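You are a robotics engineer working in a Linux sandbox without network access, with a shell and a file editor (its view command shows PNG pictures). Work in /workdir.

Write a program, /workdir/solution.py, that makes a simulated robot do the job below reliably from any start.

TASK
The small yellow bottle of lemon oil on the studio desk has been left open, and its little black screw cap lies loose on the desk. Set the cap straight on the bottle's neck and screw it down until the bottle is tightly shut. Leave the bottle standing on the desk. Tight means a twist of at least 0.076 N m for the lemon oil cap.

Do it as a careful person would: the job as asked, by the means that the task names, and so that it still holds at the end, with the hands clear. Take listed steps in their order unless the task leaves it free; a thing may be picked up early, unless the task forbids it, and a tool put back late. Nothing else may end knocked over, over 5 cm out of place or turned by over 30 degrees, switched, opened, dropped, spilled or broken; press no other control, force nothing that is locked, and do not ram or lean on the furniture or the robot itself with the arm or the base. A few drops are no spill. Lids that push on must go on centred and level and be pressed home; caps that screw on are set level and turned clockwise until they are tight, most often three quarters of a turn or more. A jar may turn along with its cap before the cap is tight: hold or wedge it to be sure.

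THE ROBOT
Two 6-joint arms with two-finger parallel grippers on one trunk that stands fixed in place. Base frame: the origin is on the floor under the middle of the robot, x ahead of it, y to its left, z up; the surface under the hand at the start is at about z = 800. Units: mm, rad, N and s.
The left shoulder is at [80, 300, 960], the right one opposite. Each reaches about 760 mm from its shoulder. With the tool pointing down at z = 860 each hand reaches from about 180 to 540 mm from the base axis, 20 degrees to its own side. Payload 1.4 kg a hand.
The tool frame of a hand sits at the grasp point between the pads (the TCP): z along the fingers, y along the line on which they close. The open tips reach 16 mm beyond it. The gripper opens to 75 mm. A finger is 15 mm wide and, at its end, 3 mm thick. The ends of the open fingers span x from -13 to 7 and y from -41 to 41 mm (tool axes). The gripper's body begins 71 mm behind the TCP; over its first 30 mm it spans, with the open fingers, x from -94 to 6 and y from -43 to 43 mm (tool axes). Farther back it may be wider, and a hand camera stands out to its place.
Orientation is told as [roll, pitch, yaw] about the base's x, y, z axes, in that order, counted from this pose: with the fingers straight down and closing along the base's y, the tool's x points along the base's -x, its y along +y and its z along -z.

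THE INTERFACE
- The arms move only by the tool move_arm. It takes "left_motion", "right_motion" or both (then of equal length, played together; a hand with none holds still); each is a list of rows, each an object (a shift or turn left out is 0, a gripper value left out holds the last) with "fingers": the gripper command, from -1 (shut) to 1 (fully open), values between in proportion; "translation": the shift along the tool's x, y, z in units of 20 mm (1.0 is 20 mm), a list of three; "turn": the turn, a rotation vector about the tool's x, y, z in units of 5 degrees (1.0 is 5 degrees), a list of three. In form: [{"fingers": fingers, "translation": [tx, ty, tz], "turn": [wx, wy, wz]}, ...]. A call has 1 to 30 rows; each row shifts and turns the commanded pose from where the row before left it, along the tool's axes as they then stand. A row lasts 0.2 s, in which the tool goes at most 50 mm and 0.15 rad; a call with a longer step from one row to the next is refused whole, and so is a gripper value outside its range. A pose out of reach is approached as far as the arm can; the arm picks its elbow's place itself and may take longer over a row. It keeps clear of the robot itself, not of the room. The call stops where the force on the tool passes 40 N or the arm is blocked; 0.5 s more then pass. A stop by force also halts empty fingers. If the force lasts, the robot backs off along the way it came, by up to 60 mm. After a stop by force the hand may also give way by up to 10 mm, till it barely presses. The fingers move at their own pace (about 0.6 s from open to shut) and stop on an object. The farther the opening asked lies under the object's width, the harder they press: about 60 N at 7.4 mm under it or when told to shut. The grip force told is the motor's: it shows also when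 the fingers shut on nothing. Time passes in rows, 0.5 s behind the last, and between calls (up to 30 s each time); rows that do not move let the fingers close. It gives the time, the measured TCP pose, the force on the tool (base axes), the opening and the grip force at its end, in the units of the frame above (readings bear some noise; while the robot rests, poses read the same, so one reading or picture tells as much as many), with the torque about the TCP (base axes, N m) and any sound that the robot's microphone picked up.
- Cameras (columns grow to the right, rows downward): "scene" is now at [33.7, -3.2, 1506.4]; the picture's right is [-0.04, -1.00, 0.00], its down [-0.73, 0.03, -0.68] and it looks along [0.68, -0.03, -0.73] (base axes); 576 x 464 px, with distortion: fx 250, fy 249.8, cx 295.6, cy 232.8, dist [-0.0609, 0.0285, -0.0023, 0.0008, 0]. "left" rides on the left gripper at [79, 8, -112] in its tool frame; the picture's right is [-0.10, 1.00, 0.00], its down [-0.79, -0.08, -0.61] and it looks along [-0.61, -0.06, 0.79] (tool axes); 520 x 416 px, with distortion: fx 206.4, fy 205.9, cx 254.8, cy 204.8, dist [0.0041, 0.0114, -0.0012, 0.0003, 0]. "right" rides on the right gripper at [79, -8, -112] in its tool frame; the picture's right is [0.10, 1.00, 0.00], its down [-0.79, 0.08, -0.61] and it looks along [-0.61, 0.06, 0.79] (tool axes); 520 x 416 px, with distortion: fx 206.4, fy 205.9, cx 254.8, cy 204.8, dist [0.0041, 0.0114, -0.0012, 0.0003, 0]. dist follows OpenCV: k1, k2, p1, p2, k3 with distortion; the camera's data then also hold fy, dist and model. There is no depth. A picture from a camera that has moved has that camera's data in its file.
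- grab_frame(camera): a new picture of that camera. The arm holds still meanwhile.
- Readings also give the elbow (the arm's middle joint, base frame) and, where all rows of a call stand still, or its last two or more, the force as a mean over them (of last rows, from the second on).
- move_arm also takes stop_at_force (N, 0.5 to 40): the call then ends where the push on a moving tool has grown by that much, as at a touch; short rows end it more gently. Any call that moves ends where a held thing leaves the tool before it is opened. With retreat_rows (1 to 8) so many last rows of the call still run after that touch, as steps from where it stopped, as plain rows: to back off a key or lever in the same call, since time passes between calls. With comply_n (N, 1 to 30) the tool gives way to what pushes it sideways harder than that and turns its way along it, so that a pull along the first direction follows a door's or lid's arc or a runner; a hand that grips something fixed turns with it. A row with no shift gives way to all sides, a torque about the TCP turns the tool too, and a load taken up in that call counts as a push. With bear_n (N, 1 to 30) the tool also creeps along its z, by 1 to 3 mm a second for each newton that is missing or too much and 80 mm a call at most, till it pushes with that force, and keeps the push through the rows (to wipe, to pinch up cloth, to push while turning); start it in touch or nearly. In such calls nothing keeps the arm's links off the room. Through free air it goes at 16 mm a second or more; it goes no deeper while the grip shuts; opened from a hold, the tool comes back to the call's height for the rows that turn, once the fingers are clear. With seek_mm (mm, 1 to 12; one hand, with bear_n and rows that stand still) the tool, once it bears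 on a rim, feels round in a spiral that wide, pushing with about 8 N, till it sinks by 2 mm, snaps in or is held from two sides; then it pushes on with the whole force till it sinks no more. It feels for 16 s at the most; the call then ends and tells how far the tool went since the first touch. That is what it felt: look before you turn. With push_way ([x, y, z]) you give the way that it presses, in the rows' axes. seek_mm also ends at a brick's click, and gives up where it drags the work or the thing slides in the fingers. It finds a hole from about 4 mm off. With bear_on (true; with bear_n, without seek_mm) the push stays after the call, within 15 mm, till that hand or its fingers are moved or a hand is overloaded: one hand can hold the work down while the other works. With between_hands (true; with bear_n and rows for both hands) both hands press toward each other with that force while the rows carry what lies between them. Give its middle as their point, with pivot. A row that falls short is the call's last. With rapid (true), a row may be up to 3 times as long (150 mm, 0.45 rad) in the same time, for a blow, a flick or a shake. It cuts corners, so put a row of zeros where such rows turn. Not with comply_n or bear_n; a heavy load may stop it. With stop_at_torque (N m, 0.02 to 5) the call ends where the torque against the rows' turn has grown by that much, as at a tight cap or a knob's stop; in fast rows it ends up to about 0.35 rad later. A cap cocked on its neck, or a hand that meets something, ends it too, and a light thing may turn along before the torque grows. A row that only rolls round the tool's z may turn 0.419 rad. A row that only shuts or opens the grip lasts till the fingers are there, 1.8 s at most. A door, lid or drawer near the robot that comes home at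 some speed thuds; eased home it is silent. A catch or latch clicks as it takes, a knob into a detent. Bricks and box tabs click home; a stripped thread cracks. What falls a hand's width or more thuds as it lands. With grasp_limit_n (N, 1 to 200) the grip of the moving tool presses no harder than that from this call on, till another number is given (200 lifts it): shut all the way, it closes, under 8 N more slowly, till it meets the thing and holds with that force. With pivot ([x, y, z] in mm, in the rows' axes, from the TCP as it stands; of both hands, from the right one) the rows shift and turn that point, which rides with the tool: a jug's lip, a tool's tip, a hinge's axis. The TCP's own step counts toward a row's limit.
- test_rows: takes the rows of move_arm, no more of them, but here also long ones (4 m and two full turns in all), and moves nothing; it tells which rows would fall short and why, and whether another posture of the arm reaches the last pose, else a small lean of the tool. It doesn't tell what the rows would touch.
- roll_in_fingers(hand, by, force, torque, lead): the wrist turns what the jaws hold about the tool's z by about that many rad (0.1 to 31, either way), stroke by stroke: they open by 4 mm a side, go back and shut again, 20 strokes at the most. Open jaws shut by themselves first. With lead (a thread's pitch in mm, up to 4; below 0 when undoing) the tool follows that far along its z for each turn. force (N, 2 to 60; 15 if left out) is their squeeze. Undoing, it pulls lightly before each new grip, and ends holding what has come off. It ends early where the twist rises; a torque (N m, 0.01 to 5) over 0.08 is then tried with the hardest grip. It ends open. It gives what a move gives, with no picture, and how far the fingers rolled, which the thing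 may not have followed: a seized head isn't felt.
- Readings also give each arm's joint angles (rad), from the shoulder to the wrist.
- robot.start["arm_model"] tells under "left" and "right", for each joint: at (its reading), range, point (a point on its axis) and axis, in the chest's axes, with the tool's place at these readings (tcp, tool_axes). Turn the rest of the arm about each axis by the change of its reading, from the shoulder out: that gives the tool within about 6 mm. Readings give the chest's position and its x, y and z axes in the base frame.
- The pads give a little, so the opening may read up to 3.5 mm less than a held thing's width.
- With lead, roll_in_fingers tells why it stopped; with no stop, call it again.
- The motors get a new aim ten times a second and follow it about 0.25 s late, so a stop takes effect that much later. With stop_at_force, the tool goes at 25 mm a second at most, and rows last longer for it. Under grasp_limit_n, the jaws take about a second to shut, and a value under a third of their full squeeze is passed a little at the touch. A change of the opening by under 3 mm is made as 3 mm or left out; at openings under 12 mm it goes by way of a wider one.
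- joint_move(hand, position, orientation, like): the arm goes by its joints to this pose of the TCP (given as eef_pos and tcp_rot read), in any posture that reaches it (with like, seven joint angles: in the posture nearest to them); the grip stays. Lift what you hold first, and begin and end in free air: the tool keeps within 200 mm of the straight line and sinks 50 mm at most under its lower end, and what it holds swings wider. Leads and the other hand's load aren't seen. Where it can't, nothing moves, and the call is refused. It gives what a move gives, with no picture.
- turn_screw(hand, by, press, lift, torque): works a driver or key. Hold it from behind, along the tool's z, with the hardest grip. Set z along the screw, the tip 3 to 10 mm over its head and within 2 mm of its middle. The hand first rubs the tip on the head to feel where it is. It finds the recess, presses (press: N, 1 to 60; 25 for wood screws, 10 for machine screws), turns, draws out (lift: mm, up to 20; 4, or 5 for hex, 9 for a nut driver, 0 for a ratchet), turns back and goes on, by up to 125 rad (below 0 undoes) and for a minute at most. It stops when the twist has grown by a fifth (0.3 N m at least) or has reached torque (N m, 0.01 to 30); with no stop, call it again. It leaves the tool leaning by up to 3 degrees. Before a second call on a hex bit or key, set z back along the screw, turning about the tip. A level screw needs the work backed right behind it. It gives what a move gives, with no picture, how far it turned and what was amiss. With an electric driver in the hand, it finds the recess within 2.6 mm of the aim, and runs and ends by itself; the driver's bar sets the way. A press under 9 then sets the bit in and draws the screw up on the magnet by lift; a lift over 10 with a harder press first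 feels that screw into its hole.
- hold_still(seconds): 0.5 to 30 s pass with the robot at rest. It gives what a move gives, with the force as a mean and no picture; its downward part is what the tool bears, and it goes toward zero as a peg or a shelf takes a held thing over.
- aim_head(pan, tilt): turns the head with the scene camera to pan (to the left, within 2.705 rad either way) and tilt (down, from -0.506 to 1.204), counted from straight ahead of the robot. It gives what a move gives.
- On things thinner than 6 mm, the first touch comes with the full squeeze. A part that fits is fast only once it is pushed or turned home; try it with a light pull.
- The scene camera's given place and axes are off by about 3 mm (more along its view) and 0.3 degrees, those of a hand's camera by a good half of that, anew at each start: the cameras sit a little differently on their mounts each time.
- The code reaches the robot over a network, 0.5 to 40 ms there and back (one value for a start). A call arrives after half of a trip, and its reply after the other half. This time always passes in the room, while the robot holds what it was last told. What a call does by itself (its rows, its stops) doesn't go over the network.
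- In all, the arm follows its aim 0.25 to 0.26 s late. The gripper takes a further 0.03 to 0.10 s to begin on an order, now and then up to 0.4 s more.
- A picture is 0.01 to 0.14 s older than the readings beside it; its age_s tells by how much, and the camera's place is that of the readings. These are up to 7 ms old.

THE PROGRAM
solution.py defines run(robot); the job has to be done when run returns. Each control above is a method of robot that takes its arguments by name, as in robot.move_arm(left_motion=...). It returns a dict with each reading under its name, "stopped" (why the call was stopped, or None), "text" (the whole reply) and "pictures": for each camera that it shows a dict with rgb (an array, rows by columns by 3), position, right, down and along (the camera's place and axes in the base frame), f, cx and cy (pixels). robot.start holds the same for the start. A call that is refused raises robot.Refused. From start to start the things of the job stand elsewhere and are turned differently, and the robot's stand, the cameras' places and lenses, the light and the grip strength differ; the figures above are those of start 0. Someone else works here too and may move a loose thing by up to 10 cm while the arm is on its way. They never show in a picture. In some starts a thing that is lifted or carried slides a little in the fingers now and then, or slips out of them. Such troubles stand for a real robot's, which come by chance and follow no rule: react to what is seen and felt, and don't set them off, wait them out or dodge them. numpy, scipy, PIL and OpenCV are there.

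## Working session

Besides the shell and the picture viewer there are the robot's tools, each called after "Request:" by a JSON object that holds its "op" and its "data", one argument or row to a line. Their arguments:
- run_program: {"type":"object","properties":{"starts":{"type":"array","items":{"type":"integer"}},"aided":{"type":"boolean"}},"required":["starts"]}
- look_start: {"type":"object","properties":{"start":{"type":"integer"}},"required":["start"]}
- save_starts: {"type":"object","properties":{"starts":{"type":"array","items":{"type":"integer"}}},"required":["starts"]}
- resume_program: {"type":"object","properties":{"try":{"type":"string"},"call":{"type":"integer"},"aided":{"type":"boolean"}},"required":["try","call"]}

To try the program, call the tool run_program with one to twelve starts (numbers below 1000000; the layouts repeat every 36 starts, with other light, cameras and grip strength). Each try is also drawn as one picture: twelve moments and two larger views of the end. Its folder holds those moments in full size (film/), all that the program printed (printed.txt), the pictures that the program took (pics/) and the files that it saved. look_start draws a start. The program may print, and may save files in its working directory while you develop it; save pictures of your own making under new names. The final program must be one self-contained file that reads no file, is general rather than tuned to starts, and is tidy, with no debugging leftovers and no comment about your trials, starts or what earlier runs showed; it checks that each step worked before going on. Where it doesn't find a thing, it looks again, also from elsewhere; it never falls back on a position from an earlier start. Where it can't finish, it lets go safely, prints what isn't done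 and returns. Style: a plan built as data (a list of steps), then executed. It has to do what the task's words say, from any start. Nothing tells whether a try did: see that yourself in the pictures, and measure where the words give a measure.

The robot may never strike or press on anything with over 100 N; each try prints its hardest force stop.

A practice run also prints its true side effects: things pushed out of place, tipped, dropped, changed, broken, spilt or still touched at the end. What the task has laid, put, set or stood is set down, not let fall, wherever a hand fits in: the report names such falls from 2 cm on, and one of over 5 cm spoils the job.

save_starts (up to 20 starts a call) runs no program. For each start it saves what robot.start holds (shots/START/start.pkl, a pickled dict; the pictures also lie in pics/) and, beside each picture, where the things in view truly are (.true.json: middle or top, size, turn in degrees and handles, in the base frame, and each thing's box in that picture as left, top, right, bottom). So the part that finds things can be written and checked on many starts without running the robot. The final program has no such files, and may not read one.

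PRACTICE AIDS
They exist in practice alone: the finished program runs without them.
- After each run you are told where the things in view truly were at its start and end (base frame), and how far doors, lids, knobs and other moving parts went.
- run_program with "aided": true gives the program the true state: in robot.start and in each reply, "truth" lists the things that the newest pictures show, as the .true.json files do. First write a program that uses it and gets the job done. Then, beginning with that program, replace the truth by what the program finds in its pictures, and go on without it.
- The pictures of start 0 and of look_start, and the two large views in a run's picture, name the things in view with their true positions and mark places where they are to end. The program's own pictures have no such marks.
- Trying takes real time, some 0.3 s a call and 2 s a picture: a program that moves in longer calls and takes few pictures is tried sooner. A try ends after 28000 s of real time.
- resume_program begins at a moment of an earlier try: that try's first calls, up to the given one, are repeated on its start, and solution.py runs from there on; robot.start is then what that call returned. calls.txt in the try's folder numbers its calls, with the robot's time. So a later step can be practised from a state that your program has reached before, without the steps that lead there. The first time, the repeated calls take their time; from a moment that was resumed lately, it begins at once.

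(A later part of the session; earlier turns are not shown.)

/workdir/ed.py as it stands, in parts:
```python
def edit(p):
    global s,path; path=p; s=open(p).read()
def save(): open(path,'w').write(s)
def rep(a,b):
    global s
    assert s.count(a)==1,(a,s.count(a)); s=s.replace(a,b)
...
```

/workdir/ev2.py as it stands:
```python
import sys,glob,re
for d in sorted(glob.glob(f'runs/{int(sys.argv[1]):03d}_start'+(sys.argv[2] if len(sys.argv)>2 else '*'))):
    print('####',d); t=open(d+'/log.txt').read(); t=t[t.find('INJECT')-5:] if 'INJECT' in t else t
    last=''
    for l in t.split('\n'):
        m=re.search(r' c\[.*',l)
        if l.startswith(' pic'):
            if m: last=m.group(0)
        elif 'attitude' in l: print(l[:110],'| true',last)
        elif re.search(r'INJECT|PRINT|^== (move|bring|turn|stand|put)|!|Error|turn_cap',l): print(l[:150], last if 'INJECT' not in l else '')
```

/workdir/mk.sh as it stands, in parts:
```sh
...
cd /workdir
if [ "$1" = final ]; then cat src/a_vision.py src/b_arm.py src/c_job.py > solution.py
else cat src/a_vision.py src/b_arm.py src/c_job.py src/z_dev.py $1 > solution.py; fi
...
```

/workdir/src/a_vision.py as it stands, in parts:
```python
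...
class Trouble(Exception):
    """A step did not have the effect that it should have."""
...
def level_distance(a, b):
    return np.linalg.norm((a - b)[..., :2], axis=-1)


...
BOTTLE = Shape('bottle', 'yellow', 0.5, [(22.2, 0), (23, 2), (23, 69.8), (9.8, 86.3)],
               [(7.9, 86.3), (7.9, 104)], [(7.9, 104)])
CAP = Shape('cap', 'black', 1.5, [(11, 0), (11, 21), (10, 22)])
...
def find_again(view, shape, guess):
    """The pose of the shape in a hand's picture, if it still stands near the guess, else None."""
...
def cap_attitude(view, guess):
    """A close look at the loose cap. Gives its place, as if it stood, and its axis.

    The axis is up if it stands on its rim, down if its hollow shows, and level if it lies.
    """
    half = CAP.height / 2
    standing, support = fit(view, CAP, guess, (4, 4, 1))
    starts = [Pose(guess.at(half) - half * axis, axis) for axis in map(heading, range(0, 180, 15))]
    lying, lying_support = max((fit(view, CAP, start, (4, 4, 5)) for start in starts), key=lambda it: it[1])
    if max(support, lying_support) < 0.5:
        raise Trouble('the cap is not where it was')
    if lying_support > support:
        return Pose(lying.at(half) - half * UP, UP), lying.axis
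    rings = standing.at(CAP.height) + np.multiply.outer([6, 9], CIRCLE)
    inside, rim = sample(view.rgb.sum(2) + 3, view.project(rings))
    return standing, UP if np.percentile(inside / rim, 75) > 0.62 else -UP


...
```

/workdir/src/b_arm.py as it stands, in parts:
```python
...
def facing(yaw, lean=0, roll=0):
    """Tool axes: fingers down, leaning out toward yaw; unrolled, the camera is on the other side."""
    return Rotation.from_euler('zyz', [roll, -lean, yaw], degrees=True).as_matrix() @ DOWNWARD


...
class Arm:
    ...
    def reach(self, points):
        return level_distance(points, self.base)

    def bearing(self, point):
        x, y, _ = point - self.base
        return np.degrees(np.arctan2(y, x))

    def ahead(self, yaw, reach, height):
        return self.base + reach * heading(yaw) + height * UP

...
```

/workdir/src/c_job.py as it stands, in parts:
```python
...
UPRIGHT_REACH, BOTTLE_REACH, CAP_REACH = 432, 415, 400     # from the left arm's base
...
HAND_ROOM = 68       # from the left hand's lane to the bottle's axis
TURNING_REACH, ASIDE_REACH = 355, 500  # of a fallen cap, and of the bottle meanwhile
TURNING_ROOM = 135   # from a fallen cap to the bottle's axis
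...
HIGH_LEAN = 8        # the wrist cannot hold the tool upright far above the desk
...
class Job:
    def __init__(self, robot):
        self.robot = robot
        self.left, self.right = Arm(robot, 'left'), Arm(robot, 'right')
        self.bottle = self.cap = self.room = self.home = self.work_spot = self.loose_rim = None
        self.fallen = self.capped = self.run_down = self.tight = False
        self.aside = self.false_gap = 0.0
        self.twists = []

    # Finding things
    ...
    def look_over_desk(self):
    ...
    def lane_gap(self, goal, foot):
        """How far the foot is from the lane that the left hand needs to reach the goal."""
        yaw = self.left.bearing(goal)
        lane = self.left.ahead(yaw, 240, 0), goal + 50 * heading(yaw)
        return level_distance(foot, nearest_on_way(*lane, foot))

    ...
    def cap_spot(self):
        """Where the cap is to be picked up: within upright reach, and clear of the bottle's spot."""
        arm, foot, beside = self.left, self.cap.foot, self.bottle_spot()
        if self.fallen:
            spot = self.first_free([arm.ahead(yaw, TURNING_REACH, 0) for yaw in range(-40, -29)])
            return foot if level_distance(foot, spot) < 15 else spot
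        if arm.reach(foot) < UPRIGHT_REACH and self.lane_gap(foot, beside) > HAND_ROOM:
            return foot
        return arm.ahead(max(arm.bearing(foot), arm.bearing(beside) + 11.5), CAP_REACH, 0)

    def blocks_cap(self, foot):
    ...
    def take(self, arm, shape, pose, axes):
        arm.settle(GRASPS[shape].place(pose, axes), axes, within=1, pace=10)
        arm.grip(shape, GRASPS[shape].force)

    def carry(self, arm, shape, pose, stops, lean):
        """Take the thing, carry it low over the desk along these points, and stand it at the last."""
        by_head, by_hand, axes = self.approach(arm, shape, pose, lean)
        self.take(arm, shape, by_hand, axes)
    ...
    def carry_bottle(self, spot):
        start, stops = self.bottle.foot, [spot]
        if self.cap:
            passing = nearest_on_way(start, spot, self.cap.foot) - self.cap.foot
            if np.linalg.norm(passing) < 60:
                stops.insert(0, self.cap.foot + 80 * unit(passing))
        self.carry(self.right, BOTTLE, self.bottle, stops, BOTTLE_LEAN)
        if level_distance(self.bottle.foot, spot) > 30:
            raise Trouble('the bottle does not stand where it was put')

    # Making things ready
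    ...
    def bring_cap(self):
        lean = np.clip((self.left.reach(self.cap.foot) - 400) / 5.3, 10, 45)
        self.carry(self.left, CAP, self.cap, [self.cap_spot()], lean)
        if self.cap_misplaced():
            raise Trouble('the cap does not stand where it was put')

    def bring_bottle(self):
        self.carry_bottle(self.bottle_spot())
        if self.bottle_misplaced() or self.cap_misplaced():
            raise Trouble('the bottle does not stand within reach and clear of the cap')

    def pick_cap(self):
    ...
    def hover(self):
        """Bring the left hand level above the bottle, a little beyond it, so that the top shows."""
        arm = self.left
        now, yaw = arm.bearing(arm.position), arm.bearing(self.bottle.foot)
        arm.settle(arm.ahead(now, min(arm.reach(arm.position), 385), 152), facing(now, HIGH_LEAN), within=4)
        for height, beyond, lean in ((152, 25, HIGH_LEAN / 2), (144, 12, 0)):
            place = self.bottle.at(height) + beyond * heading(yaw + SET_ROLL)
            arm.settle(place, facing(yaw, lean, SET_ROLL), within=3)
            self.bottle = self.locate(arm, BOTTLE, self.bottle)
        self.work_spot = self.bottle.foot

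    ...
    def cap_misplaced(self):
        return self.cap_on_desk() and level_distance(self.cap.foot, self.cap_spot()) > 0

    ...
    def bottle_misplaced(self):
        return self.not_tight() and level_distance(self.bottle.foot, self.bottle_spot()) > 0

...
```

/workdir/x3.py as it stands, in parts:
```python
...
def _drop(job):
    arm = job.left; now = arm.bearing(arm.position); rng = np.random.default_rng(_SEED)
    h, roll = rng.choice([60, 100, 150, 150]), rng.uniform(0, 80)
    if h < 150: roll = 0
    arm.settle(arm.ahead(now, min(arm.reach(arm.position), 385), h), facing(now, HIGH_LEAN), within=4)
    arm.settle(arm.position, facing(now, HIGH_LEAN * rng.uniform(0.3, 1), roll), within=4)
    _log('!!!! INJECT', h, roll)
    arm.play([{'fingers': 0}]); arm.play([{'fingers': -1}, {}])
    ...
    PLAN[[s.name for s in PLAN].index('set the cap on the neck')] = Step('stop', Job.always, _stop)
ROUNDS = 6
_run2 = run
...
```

Request:
{"op": "run_program", "data": {
  "starts": [139,149,130,132],
  "aided": true
}}

```text
start 139: the program ran to its end; ended at 787 s after 824 calls; force stops 0; side effects: none; picture: runs/038_start139/film.png
truly, at the start (base frame, mm): lemon oil bottle middle [439.0, -66.0, 852.0], turned 125.0 degrees; headphones middle [521.0, 245.0, 842.0], turned -70.0 degrees; headphone lead middle [495.0, 423.0, 808.0]; right arrow key middle [367.0, -191.0, 678.0], slid to -0.0 (shut 0.0, open 2.0); microphone boom middle [515.0, -455.0, 1027.0], turned to -0.0 degrees (shut -5.0, open 45.0); down arrow key middle [367.0, -172.0, 678.0], slid to -0.0 (shut 0.0, open 2.0); left arrow key middle [367.0, -152.0, 678.0], slid to -0.0 (shut 0.0, open 2.0); left control key middle [367.0, 136.0, 678.0], slid to -0.0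 (shut 0.0, open 2.0); left alt key middle [367.0, 107.0, 678.0], slid to -0.0 (shut 0.0, open 2.0); right control key middle [367.0, -96.0, 678.0], slid to -0.0 (shut 0.0, open 2.0); function key middle [367.0, 82.0, 678.0], slid to -0.0 (shut 0.0, open 2.0); gate pedal middle [700.0, -295.0, 820.0], turned -95.0 degrees; chorus pedal footswitch middle [696.0, -217.0, 847.0], slid to -0.0 (shut 0.0, open 4.0); right alt key middle [367.0, -66.0, 678.0], slid to -0.0 (shut 0.0, open 2.0); lemon oil cap middle [530.0, -10.0, 811.0], turned -90.0 degrees; gate pedal depth knob middle [733.0, -313.0, 848.0], turned to 108.0 degrees (shut 0.0, open 270.0)
truly, at the end (base frame, mm): lemon oil bottle middle [440.0, -61.0, 852.0], turned 125.0 degrees; lemon oil cap middle [374.0, 124.0, 811.0], turned -64.0 degrees; headphones middle [521.0, 245.0, 842.0], turned -70.0 degrees; right arrow key middle [367.0, -191.0, 678.0], slid to -0.0 (shut 0.0, open 2.0); down arrow key middle [367.0, -172.0, 678.0], slid to -0.0 (shut 0.0, open 2.0); left arrow key middle [367.0, -152.0, 678.0], slid to -0.0 (shut 0.0, open 2.0); up arrow key middle [387.0, -172.0, 678.0], slid to -0.0 (shut 0.0, open 2.0); headphone lead middle [495.0, 423.0, 808.0]; left control key middle [367.0, 136.0, 678.0], slid to -0.0 (shut 0.0, open 2.0); right control key middle [367.0, -96.0, 678.0], slid to -0.0 (shut 0.0, open 2.0); right shift key middle [391.0, -106.0, 678.0], slid to -0.0 (shut 0.0, open 2.0); left shift key middle [391.0, 135.0, 678.0], slid to -0.0 (shut 0.0, open 2.0); microphone boom middle [515.0, -455.0, 1027.0], turned to -0.0 degrees (shut -5.0, open 45.0); left alt key middle [367.0, 107.0, 678.0], slid to -0.0 (shut 0.0, open 2.0); right alt key middle [367.0, -66.0, 678.0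], slid to -0.0 (shut 0.0, open 2.0); function key middle [367.0, 82.0, 678.0], slid to -0.0 (shut 0.0, open 2.0)
truly, parts that move: right arrow key slides from 0 (shut) to 2 (open) mm: -0 at the start, -0 to -0 on the way, -0 at the end; microphone boom turns from -5 (shut) to 45 (open) degrees: -0 at the start, -0 to -0 on the way, -0 at the end; down arrow key slides from 0 (shut) to 2 (open) mm: -0 at the start, -0 to -0 on the way, -0 at the end; left arrow key slides from 0 (shut) to 2 (open) mm: -0 at the start, -0 to -0 on the way, -0 at the end; left control key slides from 0 (shut) to 2 (open) mm: -0 at the start, -0 to -0 on the way, -0 at the end; left alt key slides from 0 (shut) to 2 (open) mm: -0 at the start, -0 to -0 on the way, -0 at the end; right control key slides from 0 (shut) to 2 (open) mm: -0 at the start, -0 to -0 on the way, -0 at the end; function key slides from 0 (shut) to 2 (open) mm: -0 at the start, -0 to -0 on the way, -0 at the end
Could not bring the hand above the bottle: the cap is not in the fingers.
Could not pick the cap up: the cap does not stand on its rim.
Could not stand the bottle within upright reach: the bottle does not stand within reach and clear of the cap.
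Could not stand the bottle within upright reach: the bottle does not stand within reach and clear of the cap.
Could not stand the bottle within upright reach: the bottle does not stand within reach and clear of the cap.
Could not stand the bottle within upright reach: the bottle does not stand within reach and clear of the cap.
Not done: the cap is not screwed tight.

start 149: the program ran to its end; ended at 788 s after 814 calls; force stops 0; side effects: none; picture: runs/038_start149/film.png
truly, at the start (base frame, mm): lemon oil bottle middle [401.0, -48.0, 852.0], turned 168.0 degrees; headphones middle [471.0, 295.0, 842.0], turned -70.0 degrees; headphone lead middle [445.0, 473.0, 808.0]; left control key middle [317.0, 186.0, 678.0], slid to -0.0 (shut 0.0, open 2.0); microphone boom middle [465.0, -405.0, 1027.0], turned to -0.0 degrees (shut -5.0, open 45.0); left alt key middle [317.0, 157.0, 678.0], slid to -0.0 (shut 0.0, open 2.0); right arrow key middle [317.0, -141.0, 678.0], slid to -0.0 (shut 0.0, open 2.0); function key middle [317.0, 132.0, 678.0], slid to -0.0 (shut 0.0, open 2.0); down arrow key middle [317.0, -122.0, 678.0], slid to -0.0 (shut 0.0, open 2.0); left arrow key middle [317.0, -102.0, 678.0], slid to -0.0 (shut 0.0, open 2.0); space bar middle [317.0, 60.0, 678.0], slid to -0.0 (shut 0.0, open 2.0); gate pedal footswitch middle [616.0, -242.0, 847.0], slid to -0.0 (shut 0.0, open 4.0); lemon oil cap middle [480.0, 40.0, 811.0], turned -90.0 degrees; right control key middle [317.0, -46.0, 678.0], slid to -0.0 (shut 0.0, open 2.0); right alt key middle [317.0, -16.0, 678.0], slid to -0.0 (shut 0.0, open 2.0); gate pedal middle [650.0, -245.0, 820.0], turned -95.0 degrees
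truly, at the end (base frame, mm): lemon oil bottle middle [407.0, -44.0, 852.0], turned 149.0 degrees; headphones middle [471.0, 295.0, 842.0], turned -70.0 degrees; microphone boom middle [465.0, -405.0, 1027.0], turned to -0.0 degrees (shut -5.0, open 45.0); lemon oil cap middle [354.0, 53.0, 811.0], turned -54.0 degrees; right arrow key middle [317.0, -141.0, 678.0], slid to -0.0 (shut 0.0, open 2.0); left control key middle [317.0, 186.0, 678.0], slid to -0.0 (shut 0.0, open 2.0); down arrow key middle [317.0, -122.0, 678.0], slid to -0.0 (shut 0.0, open 2.0); left alt key middle [317.0, 157.0, 678.0], slid to -0.0 (shut 0.0, open 2.0); headphone lead middle [445.0, 473.0, 808.0]; left arrow key middle [317.0, -102.0, 678.0], slid to -0.0 (shut 0.0, open 2.0); function key middle [317.0, 132.0, 678.0], slid to -0.0 (shut 0.0, open 2.0); right control key middle [317.0, -46.0, 678.0], slid to -0.0 (shut 0.0, open 2.0); space bar middle [317.0, 60.0, 678.0], slid to -0.0 (shut 0.0, open 2.0); right alt key middle [317.0, -16.0, 678.0], slid to -0.0 (shut 0.0, open 2.0); computer keyboard middle [359.0, 20.0, 667.0], turned -90.0 degrees; gate pedal middle [650.0, -245.0, 820.0], turned -95.0 degrees
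truly, parts that move: left control key slides from 0 (shut) to 2 (open) mm: -0 at the start, -0 to -0 on the way, -0 at the end; microphone boom turns from -5 (shut) to 45 (open) degrees: -0 at the start, -0 to -0 on the way, -0 at the end; left alt key slides from 0 (shut) to 2 (open) mm: -0 at the start, -0 to -0 on the way, -0 at the end; right arrow key slides from 0 (shut) to 2 (open) mm: -0 at the start, -0 to -0 on the way, -0 at the end; function key slides from 0 (shut) to 2 (open) mm: -0 at the start, -0 to -0 on the way, -0 at the end; down arrow key slides from 0 (shut) to 2 (open) mm: -0 at the start, -0 to -0 on the way, -0 at the end; left arrow key slides from 0 (shut) to 2 (open) mm: -0 at the start, -0 to -0 on the way, -0 at the end; space bar slides from 0 (shut) to 2 (open) mm: -0 at the start, -0 to -0 on the way, -0 at the end
Could not bring the hand above the bottle: the cap is not in the fingers.
Could not pick the cap up: the cap does not stand on its rim.
Could not stand the bottle within upright reach: the bottle does not stand within reach and clear of the cap.
Could not stand the bottle within upright reach: the bottle does not stand within reach and clear of the cap.
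Could not stand the bottle within upright reach: the bottle does not stand within reach and clear of the cap.
Could not stand the bottle within upright reach: the bottle does not stand within reach and clear of the cap.
Not done: the cap is not screwed tight.

start 130: the program ran to its end; ended at 820 s after 870 calls; force stops 0; side effects: lemon oil/cap is still touched; picture: runs/038_start130/film.png
truly, at the start (base frame, mm): lemon oil bottle middle [497.0, -28.0, 852.0], turned 12.0 degrees; headphones middle [421.0, 295.0, 842.0], turned -70.0 degrees; headphone lead middle [395.0, 473.0, 808.0]; chorus pedal footswitch middle [596.0, -167.0, 847.0], slid to -0.0 (shut 0.0, open 4.0); gate pedal middle [600.0, -245.0, 820.0], turned -95.0 degrees; microphone boom middle [415.0, -405.0, 1027.0], turned to -0.0 degrees (shut -5.0, open 45.0); left control key middle [267.0, 186.0, 678.0], slid to -0.0 (shut 0.0, open 2.0); gate pedal depth knob middle [633.0, -263.0, 848.0], turned to 108.0 degrees (shut 0.0, open 270.0); gate pedal level knob middle [635.0, -233.0, 848.0], turned to 108.0 degrees (shut 0.0, open 270.0); left alt key middle [267.0, 157.0, 678.0], slid to -0.0 (shut 0.0, open 2.0); right arrow key middle [267.0, -141.0, 678.0], slid to -0.0 (shut 0.0, open 2.0); chorus pedal middle [630.0, -165.0, 820.0], turned -86.0 degrees; down arrow key middle [267.0, -122.0, 678.0], slid to -0.0 (shut 0.0, open 2.0); preamp power switch middle [632.0, -340.0, 911.0], turned to 38.0 degrees (shut 0.0, open 38.0); function key middle [267.0, 132.0, 678.0], slid to -0.0 (shut 0.0, open 2.0); left arrow key middle [267.0, -102.0, 678.0], slid to -0.0 (shut 0.0, open 2.0)
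truly, at the end (base frame, mm): lemon oil bottle middle [334.0, -13.0, 852.0], turned 39.0 degrees; lemon oil cap middle [348.0, -7.0, 932.0], turned 24.0 degrees; microphone boom middle [415.0, -405.0, 1027.0], turned to -0.0 degrees (shut -5.0, open 45.0); right alt key middle [267.0, -16.0, 678.0], slid to -0.0 (shut 0.0, open 2.0); right control key middle [267.0, -46.0, 678.0], slid to -0.0 (shut 0.0, open 2.0); computer keyboard middle [309.0, 20.0, 667.0], turned -90.0 degrees; space bar middle [267.0, 60.0, 678.0], slid to -0.0 (shut 0.0, open 2.0); left arrow key middle [267.0, -102.0, 678.0], slid to -0.0 (shut 0.0, open 2.0); right arrow key middle [267.0, -141.0, 678.0], slid to -0.0 (shut 0.0, open 2.0); down arrow key middle [267.0, -122.0, 678.0], slid to -0.0 (shut 0.0, open 2.0); pick box lid middle [620.0, -85.0, 849.0], turned -78.0 degrees; gate pedal footswitch middle [566.0, -242.0, 847.0], slid to -0.0 (shut 0.0, open 4.0); function key middle [267.0, 132.0, 678.0], slid to -0.0 (shut 0.0, open 2.0); pick box middle [620.0, -85.0, 823.0], turned -78.0 degrees; chorus pedal footswitch middle [596.0, -167.0, 847.0], slid to -0.0 (shut 0.0, open 4.0); headphones middle [421.0, 295.0, 842.0], turned -70.0 degrees
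truly, parts that move: chorus pedal footswitch slides from 0 (shut) to 4 (open) mm: -0 at the start, -0 to -0 on the way, -0 at the end; microphone boom turns from -5 (shut) to 45 (open) degrees: -0 at the start, -0 to -0 on the way, -0 at the end; left control key slides from 0 (shut) to 2 (open) mm: -0 at the start, -0 to -0 on the way, -0 at the end; gate pedal depth knob turns from 0 (shut) to 270 (open) degrees: 108 at the start, 108 to 108 on the way, 108 at the end; gate pedal level knob turns from 0 (shut) to 270 (open) degrees: 108 at the start, 108 to 108 on the way, 108 at the end; left alt key slides from 0 (shut) to 2 (open) mm: -0 at the start, -0 to -0 on the way, -0 at the end; right arrow key slides from 0 (shut) to 2 (open) mm: -0 at the start, -0 to -0 on the way, -0 at the end; down arrow key slides from 0 (shut) to 2 (open) mm: -0 at the start, -0 to -0 on the way, -0 at the end
Could not bring the hand above the bottle: the cap is not in the fingers.
Could not pick the cap up: the cap does not stand on its rim.
Could not bring the fallen cap where it can be turned: the cap does not stand where it was put.
Could not pick the cap up: the cap does not stand on its rim.
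Could not turn the cap the right way up: the cap is not where it was.
reached the hover again

start 132: the program ran to its end; ended at 757 s after 797 calls; force stops 0; side effects: none; picture: runs/038_start132/film.png
truly, at the start (base frame, mm): lemon oil bottle middle [562.0, 17.0, 852.0], turned 98.0 degrees; headphones middle [471.0, 345.0, 842.0], turned -70.0 degrees; left control key middle [317.0, 236.0, 678.0], slid to -0.0 (shut 0.0, open 2.0); microphone boom middle [465.0, -355.0, 1027.0], turned to -0.0 degrees (shut -5.0, open 45.0); left alt key middle [317.0, 207.0, 678.0], slid to -0.0 (shut 0.0, open 2.0); function key middle [317.0, 182.0, 678.0], slid to -0.0 (shut 0.0, open 2.0); headphone lead middle [445.0, 523.0, 808.0]; space bar middle [317.0, 110.0, 678.0], slid to -0.0 (shut 0.0, open 2.0); lemon oil cap middle [480.0, 90.0, 811.0], turned -90.0 degrees; right arrow key middle [317.0, -91.0, 678.0], slid to -0.0 (shut 0.0, open 2.0); down arrow key middle [317.0, -72.0, 678.0], slid to -0.0 (shut 0.0, open 2.0); computer keyboard middle [359.0, 70.0, 667.0], turned -90.0 degrees; left arrow key middle [317.0, -52.0, 678.0], slid to -0.0 (shut 0.0, open 2.0); gate pedal footswitch middle [616.0, -192.0, 847.0], slid to -0.0 (shut 0.0, open 4.0); right alt key middle [317.0, 34.0, 678.0], slid to -0.0 (shut 0.0, open 2.0); right control key middle [317.0, 4.0, 678.0], slid to -0.0 (shut 0.0, open 2.0)
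truly, at the end (base frame, mm): lemon oil bottle middle [565.0, 18.0, 852.0], turned 97.0 degrees; headphones middle [471.0, 345.0, 842.0], turned -70.0 degrees; microphone boom middle [465.0, -355.0, 1027.0], turned to -0.0 degrees (shut -5.0, open 45.0); lemon oil cap middle [348.0, 64.0, 811.0], turned -123.0 degrees; left control key middle [317.0, 236.0, 678.0], slid to -0.0 (shut 0.0, open 2.0); left alt key middle [317.0, 207.0, 678.0], slid to -0.0 (shut 0.0, open 2.0); function key middle [317.0, 182.0, 678.0], slid to -0.0 (shut 0.0, open 2.0); right arrow key middle [317.0, -91.0, 678.0], slid to -0.0 (shut 0.0, open 2.0); space bar middle [317.0, 110.0, 678.0], slid to -0.0 (shut 0.0, open 2.0); down arrow key middle [317.0, -72.0, 678.0], slid to -0.0 (shut 0.0, open 2.0); left arrow key middle [317.0, -52.0, 678.0], slid to -0.0 (shut 0.0, open 2.0); headphone lead middle [445.0, 523.0, 808.0]; computer keyboard middle [359.0, 70.0, 667.0], turned -90.0 degrees; right alt key middle [317.0, 34.0, 678.0], slid to -0.0 (shut 0.0, open 2.0); gate pedal footswitch middle [616.0, -192.0, 847.0], slid to -0.0 (shut 0.0, open 4.0); right control key middle [317.0, 4.0, 678.0], slid to -0.0 (shut 0.0, open 2.0)
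truly, parts that move: left control key slides from 0 (shut) to 2 (open) mm: -0 at the start, -0 to -0 on the way, -0 at the end; microphone boom turns from -5 (shut) to 45 (open) degrees: -0 at the start, -0 to -0 on the way, -0 at the end; left alt key slides from 0 (shut) to 2 (open) mm: -0 at the start, -0 to -0 on the way, -0 at the end; function key slides from 0 (shut) to 2 (open) mm: -0 at the start, -0 to -0 on the way, -0 at the end; space bar slides from 0 (shut) to 2 (open) mm: -0 at the start, -0 to -0 on the way, -0 at the end; right arrow key slides from 0 (shut) to 2 (open) mm: -0 at the start, -0 to -0 on the way, -0 at the end; down arrow key slides from 0 (shut) to 2 (open) mm: -0 at the start, -0 to -0 on the way, -0 at the end; left arrow key slides from 0 (shut) to 2 (open) mm: -0 at the start, -0 to -0 on the way, -0 at the end
Could not bring the hand above the bottle: the cap is not in the fingers.
Could not pick the cap up: the cap does not stand on its rim.
Could not stand the bottle within upright reach: the bottle does not stand within reach and clear of the cap.
Could not stand the bottle within upright reach: the bottle does not stand within reach and clear of the cap.
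Could not stand the bottle within upright reach: the bottle does not stand within reach and clear of the cap.
Could not stand the bottle within upright reach: the bottle does not stand within reach and clear of the cap.
Not done: the cap is not screwed tight.
```

```bash
cd /workdir && python ev2.py 38
```

```text
#### runs/038_start130
!!!! INJECT 60 0 
PRINT Could not bring the hand above the bottle: the cap is not in the fingers. 
== stand the cap within upright reach @ 148  c[440, 15, 811] t90 y-134
  attitude f151 [398.3  63.3 796.2] axis[-0.8  0.6  0. ] yaw143 stand0.62 lie0.85 | true  c[399, 71, 811] t90 y51
PRINT Could not pick the cap up: the cap does not stand on its rim.  c[399, 71, 811] t90 y51
== move the bottle out of the way @ 229  c[399, 71, 811] t90 y51
== bring the fallen cap where it can be turned @ 272  c[399, 71, 811] t90 y51
PRINT Could not bring the fallen cap where it can be turned: the cap does not stand where it was put.  c[342, 63, 811] t90 y46
== bring the fallen cap where it can be turned @ 327  c[342, 63, 811] t90 y46
== turn the cap the right way up @ 370  c[329, 70, 811] t90 y-135
  attitude f289 [326.5  59.5 795.1] axis[-0.8  0.7  0. ] yaw139 stand0.75 lie1.00 | true  c[329, 70, 811] t90 y-135
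  attitude f302 [323.7  62.5 791.7] axis[-0.8  0.7  0. ] yaw139 stand0.64 lie1.00 | true  c[329, 70, 811] t90 y-135
  turn_cap @392-437   c[329, 70, 811] t90 y-135
  attitude f315 [328.8  56.6 792.7] axis[-0. -0. -1.] yaw-180 stand0.93 lie0.59 | true  c[330, 68, 811] t180 y150
  attitude f328 [324.2  61.2 795. ] axis[0. 0. 1.] yaw0 stand0.82 lie0.51 | true  c[330, 68, 811] t180 y150
  turn_cap @442-474   c[330, 68, 811] t180 y150
  attitude f341 [315.3  62.8 795.6] axis[0. 0. 1.] yaw0 stand0.60 lie0.53 | true  c[318, 73, 811] t90 y-131
== stand the cap within upright reach @ 483  c[318, 73, 811] t90 y-131
== stand the bottle within upright reach @ 528  c[373, 46, 811] t90 y-133
  attitude f427 [370.9  38.4 796.2] axis[-0.8  0.7  0. ] yaw140 stand0.78 lie0.91 | true  c[373, 46, 811] t90 y-133
PRINT Could not pick the cap up: the cap does not stand on its rim.  c[373, 46, 811] t90 y-133
== move the bottle out of the way @ 600  c[373, 46, 811] t90 y-133
== bring the fallen cap where it can be turned @ 645  c[373, 46, 811] t90 y-133
== turn the cap the right way up @ 687  c[339, 70, 811] t90 y-134
  attitude f534 [336.6  60.8 796. ] axis[-0.8  0.7  0. ] yaw138 stand0.60 lie0.85 | true  c[339, 70, 811] t90 y-134
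  attitude f547 [333.1  63.3 794.3] axis[-0.8  0.7  0. ] yaw138 stand0.57 lie0.99 | true  c[339, 70, 811] t90 y-134
  turn_cap @710-745   c[339, 70, 811] t90 y-134
PRINT Could not turn the cap the right way up: the cap is not where it was.  c[327, 83, 811] t0 y-46
== turn the cap the right way up @ 757  c[327, 83, 811] t0 y-46
  attitude f599 [325.   73.9 795.6] axis[0. 0. 1.] yaw0 stand0.93 lie0.62 | true  c[327, 83, 811] t0 y-46
== stand the bottle within upright reach @ 782  c[327, 83, 811] t0 y-46
  attitude f658 [324.4  82.  799.2] axis[0. 0. 1.] yaw0 stand1.00 lie0.65 | true  c[327, 83, 811] t0 y-46
== bring the hand above the bottle @ 860  c[327, 83, 811] t0 y-46
PRINT reached the hover again  c[348, -7, 932] t7 y24
#### runs/038_start132
!!!! INJECT 100 0 
PRINT Could not bring the hand above the bottle: the cap is not in the fingers. 
== stand the cap within upright reach @ 162  c[538, 55, 811] t180 y-146
  attitude f142 [424.8 108.2 799.4] axis[-0. -0. -1.] yaw-180 stand0.99 lie0.67 | true  c[422, 112, 811] t180 y-153
PRINT Could not pick the cap up: the cap does not stand on its rim.  c[422, 112, 811] t180 y-153
== move the bottle out of the way @ 243  c[422, 112, 811] t180 y-153
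== bring the fallen cap where it can be turned @ 289  c[422, 112, 811] t180 y-153
== turn the cap the right way up @ 342  c[337, 72, 811] t180 y-165
  attitude f237 [339.3  67.8 800.6] axis[-0. -0. -1.] yaw-180 stand0.89 lie0.57 | true  c[337, 72, 811] t180 y-165
  attitude f250 [338.5  67.3 796.7] axis[0. 0. 1.] yaw0 stand0.59 lie0.57 | true  c[337, 72, 811] t180 y-165
  turn_cap @360-404   c[337, 72, 811] t180 y-165
  attitude f263 [341.7  71.5 798.8] axis[-0.7  0.7  0. ] yaw137 stand0.68 lie1.00 | true  c[339, 75, 811] t90 y-130
  attitude f276 [338.9  73.  799.6] axis[-0.7  0.7  0. ] yaw138 stand0.52 lie0.96 | true  c[339, 75, 811] t90 y-130
  turn_cap @408-442   c[339, 75, 811] t90 y-130
  attitude f289 [349.3  59.8 800.5] axis[0. 0. 1.] yaw0 stand1.00 lie0.62 | true  c[348, 64, 811] t0 y-123
== stand the bottle within upright reach @ 451  c[348, 64, 811] t0 y-123
PRINT Could not stand the bottle within upright reach: the bottle does not stand within reach and clear of the cap.  c[348, 64, 811] t0 y-123
== move the bottle out of the way @ 496  c[348, 64, 811] t0 y-123
== stand the bottle within upright reach @ 542  c[348, 64, 811] t0 y-123
PRINT Could not stand the bottle within upright reach: the bottle does not stand within reach and clear of the cap.  c[348, 64, 811] t0 y-123
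== move the bottle out of the way @ 582  c[348, 64, 811] t0 y-123
== stand the bottle within upright reach @ 624  c[348, 64, 811] t0 y-123
PRINT Could not stand the bottle within upright reach: the bottle does not stand within reach and clear of the cap.  c[348, 64, 811] t0 y-123
== move the bottle out of the way @ 667  c[348, 64, 811] t0 y-123
== stand the bottle within upright reach @ 704  c[348, 64, 811] t0 y-123
PRINT Could not stand the bottle within upright reach: the bottle does not stand within reach and clear of the cap.  c[348, 64, 811] t0 y-123
PRINT Not done: the cap is not screwed tight.  c[348, 64, 811] t0 y-123
#### runs/038_start139
!!!! INJECT 100 0 
PRINT Could not bring the hand above the bottle: the cap is not in the fingers. 
== stand the cap within upright reach @ 145  c[499, 73, 811] t90 y-117
  attitude f155 [426.7 103.3 801.1] axis[-0.9  0.5  0. ] yaw151 stand0.74 lie1.00 | true  c[427, 105, 811] t90 y-111
PRINT Could not pick the cap up: the cap does not stand on its rim.  c[427, 105, 811] t90 y-111
== move the bottle out of the way @ 223  c[427, 105, 811] t90 y-111
== bring the fallen cap where it can be turned @ 266  c[427, 105, 811] t90 y-111
== turn the cap the right way up @ 314  c[373, 126, 811] t90 y-114
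  attitude f252 [373.8 125.4 800.5] axis[-0.8  0.5  0. ] yaw149 stand0.71 lie1.00 | true  c[373, 126, 811] t90 y-114
  attitude f265 [371.8 125.8 805. ] axis[-0.9  0.5  0. ] yaw149 stand0.57 lie0.92 | true  c[373, 126, 811] t90 y-114
  turn_cap @334-373   c[373, 126, 811] t90 y-114
  attitude f278 [381.  121.4 798.5] axis[-0. -0. -1.] yaw-180 stand0.77 lie0.60 | true  c[380, 122, 811] t180 y-160
  attitude f291 [378.7 122.5 801.6] axis[0. 0. 1.] yaw0 stand0.71 lie0.62 | true  c[380, 122, 811] t180 y-160
  turn_cap @377-411   c[380, 122, 811] t180 y-160
  attitude f304 [371.2 128.8 800.3] axis[-0.8  0.6  0. ] yaw145 stand0.68 lie1.00 | true  c[371, 128, 811] t90 y-117
  attitude f317 [368.9 128.7 804.8] axis[-0.8  0.6  0. ] yaw145 stand0.56 lie0.96 | true  c[371, 128, 811] t90 y-117
  turn_cap @415-454   c[371, 128, 811] t90 y-117
  attitude f330 [374.3 124.4 800.2] axis[0. 0. 1.] yaw0 stand1.00 lie0.62 | true  c[374, 124, 811] t0 y-64
== stand the bottle within upright reach @ 463  c[374, 124, 811] t0 y-64
PRINT Could not stand the bottle within upright reach: the bottle does not stand within reach and clear of the cap.  c[374, 124, 811] t0 y-64
== move the bottle out of the way @ 508  c[374, 124, 811] t0 y-64
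== stand the bottle within upright reach @ 550  c[374, 124, 811] t0 y-64
PRINT Could not stand the bottle within upright reach: the bottle does not stand within reach and clear of the cap.  c[374, 124, 811] t0 y-64
== move the bottle out of the way @ 595  c[374, 124, 811] t0 y-64
== stand the bottle within upright reach @ 635  c[374, 124, 811] t0 y-64
PRINT Could not stand the bottle within upright reach: the bottle does not stand within reach and clear of the cap.  c[374, 124, 811] t0 y-64
== move the bottle out of the way @ 678  c[374, 124, 811] t0 y-64
== stand the bottle within upright reach @ 727  c[374, 124, 811] t0 y-64
PRINT Could not stand the bottle within upright reach: the bottle does not stand within reach and clear of the cap.  c[374, 124, 811] t0 y-64
PRINT Not done: the cap is not screwed tight.  c[374, 124, 811] t0 y-64
#### runs/038_start149
!!!! INJECT 100 0 
PRINT Could not bring the hand above the bottle: the cap is not in the fingers. 
== move the bottle out of the way @ 135  c[470, 6, 811] t180 y-154
== stand the cap within upright reach @ 177  c[470, 6, 811] t180 y-154
  attitude f163 [398.6  41.8 804.1] axis[-0. -0. -1.] yaw-180 stand1.00 lie0.62 | true  c[397, 56, 811] t180 y-149
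PRINT Could not pick the cap up: the cap does not stand on its rim.  c[397, 56, 811] t180 y-149
== move the bottle out of the way @ 261  c[397, 56, 811] t180 y-149
== bring the fallen cap where it can be turned @ 302  c[397, 56, 811] t180 y-149
== turn the cap the right way up @ 347  c[348, 61, 811] t180 y-155
  attitude f250 [350.   47.6 804.9] axis[-0. -0. -1.] yaw-180 stand0.99 lie0.64 | true  c[348, 61, 811] t180 y-155
  attitude f263 [348.2  46.8 796.6] axis[-0. -0. -1.] yaw-180 stand0.64 lie0.55 | true  c[348, 61, 811] t180 y-155
  turn_cap @362-399   c[348, 61, 811] t180 y-155
  attitude f276 [343.4  38.  802.6] axis[-0.8  0.7  0. ] yaw139 stand0.68 lie1.00 | true  c[343, 51, 811] t90 y-126
  attitude f289 [340.3  37.9 799.6] axis[-0.8  0.7  0. ] yaw139 stand0.61 lie0.91 | true  c[343, 51, 811] t90 y-126
  turn_cap @403-441   c[343, 51, 811] t90 y-126
  attitude f302 [354.1  39.7 804.6] axis[0. 0. 1.] yaw0 stand1.00 lie0.64 | true  c[354, 53, 811] t0 y-54
== stand the bottle within upright reach @ 450  c[354, 53, 811] t0 y-54
PRINT Could not stand the bottle within upright reach: the bottle does not stand within reach and clear of the cap.  c[354, 53, 811] t0 y-54
== move the bottle out of the way @ 498  c[354, 53, 811] t0 y-54
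== stand the bottle within upright reach @ 543  c[354, 53, 811] t0 y-54
PRINT Could not stand the bottle within upright reach: the bottle does not stand within reach and clear of the cap.  c[354, 53, 811] t0 y-54
== move the bottle out of the way @ 591  c[354, 53, 811] t0 y-54
== stand the bottle within upright reach @ 631  c[354, 53, 811] t0 y-54
PRINT Could not stand the bottle within upright reach: the bottle does not stand within reach and clear of the cap.  c[354, 53, 811] t0 y-54
== move the bottle out of the way @ 674  c[354, 53, 811] t0 y-54
== stand the bottle within upright reach @ 718  c[354, 53, 811] t0 y-54
PRINT Could not stand the bottle within upright reach: the bottle does not stand within reach and clear of the cap.  c[354, 53, 811] t0 y-54
PRINT Not done: the cap is not screwed tight.  c[354, 53, 811] t0 y-54
```

```bash
cd /workdir && python - <<'E'
import ed
ed.edit('src/a_vision.py')
ed.rep('''    half = CAP.height / 2
    standing''','''    half, guess = CAP.height / 2, find_again(view, CAP, guess) or guess
    standing''')
ed.save()
ed.edit('src/c_job.py')
ed.rep('''        if arm.reach(foot) < UPRIGHT_REACH and self.lane_gap(foot, beside) > HAND_ROOM:
            return foot
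        return arm.ahead(max(arm.bearing(foot), arm.bearing(beside) + 11.5), CAP_REACH, 0)
''','''        gap = HAND_ROOM + (self.leeway - 3 if self.bottle_misplaced() else 0)
        if arm.reach(foot) < UPRIGHT_REACH and self.lane_gap(foot, beside) > gap:
            return foot
        clear = arm.bearing(beside) + np.degrees((HAND_ROOM + self.leeway) / BOTTLE_REACH)
        return arm.ahead(max(arm.bearing(foot), clear), CAP_REACH, 0)
''')
ed.rep('''        self.aside = self.false_gap = 0.0
''','''        self.aside = self.false_gap = 0.0
        self.leeway = LEEWAY
''')
ed.rep('''TURNING_REACH, ASIDE''','''LEEWAY = 15          # added to that for a bottle that is yet to be stood there
TURNING_REACH, ASIDE''')
ed.rep('''pace=10)
        self.look_over_desk()
''','''pace=10)
        self.look_over_desk()
        landed = self.bottle if shape is BOTTLE else self.cap
        if not landed or level_distance(landed.foot, stops[-1]) > 30:
            raise Trouble(f'the {shape.name} does not stand where it was put')
''')
ed.rep('''        if level_distance(self.bottle.foot, spot) > 30:
            raise Trouble('the bottle does not stand where it was put')
''','')
ed.rep('''        if self.cap_misplaced():
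            raise Trouble('the cap does not stand where it was put')
''','')
ed.rep('''        if self.bottle_misplaced() or self.cap_misplaced():
''','''        if self.bottle_misplaced() or self.cap_misplaced():
            self.leeway += 5
''')
ed.save()
ed.edit('x3.py')
ed.rep("h, roll = rng.choice([60, 100, 150, 150]), rng.uniform(0, 80)","h, roll = 150, {497: 30, 439: 95, 401: 60, 562: 80, 587: 45, 407: 110}.get(_SEED, 70)")
ed.rep("facing(now, HIGH_LEAN * rng.uniform(0.3, 1), roll)","facing(now + roll, 6) if roll > 50 else facing(now, 4, roll)")
ed.rep("min(arm.reach(arm.position), 385)","min(arm.reach(arm.position), 375)")
ed.rep("ROUNDS = 6","ROUNDS = 5")
ed.save()
E
./mk.sh x3.py
```

```text
(no output)
```

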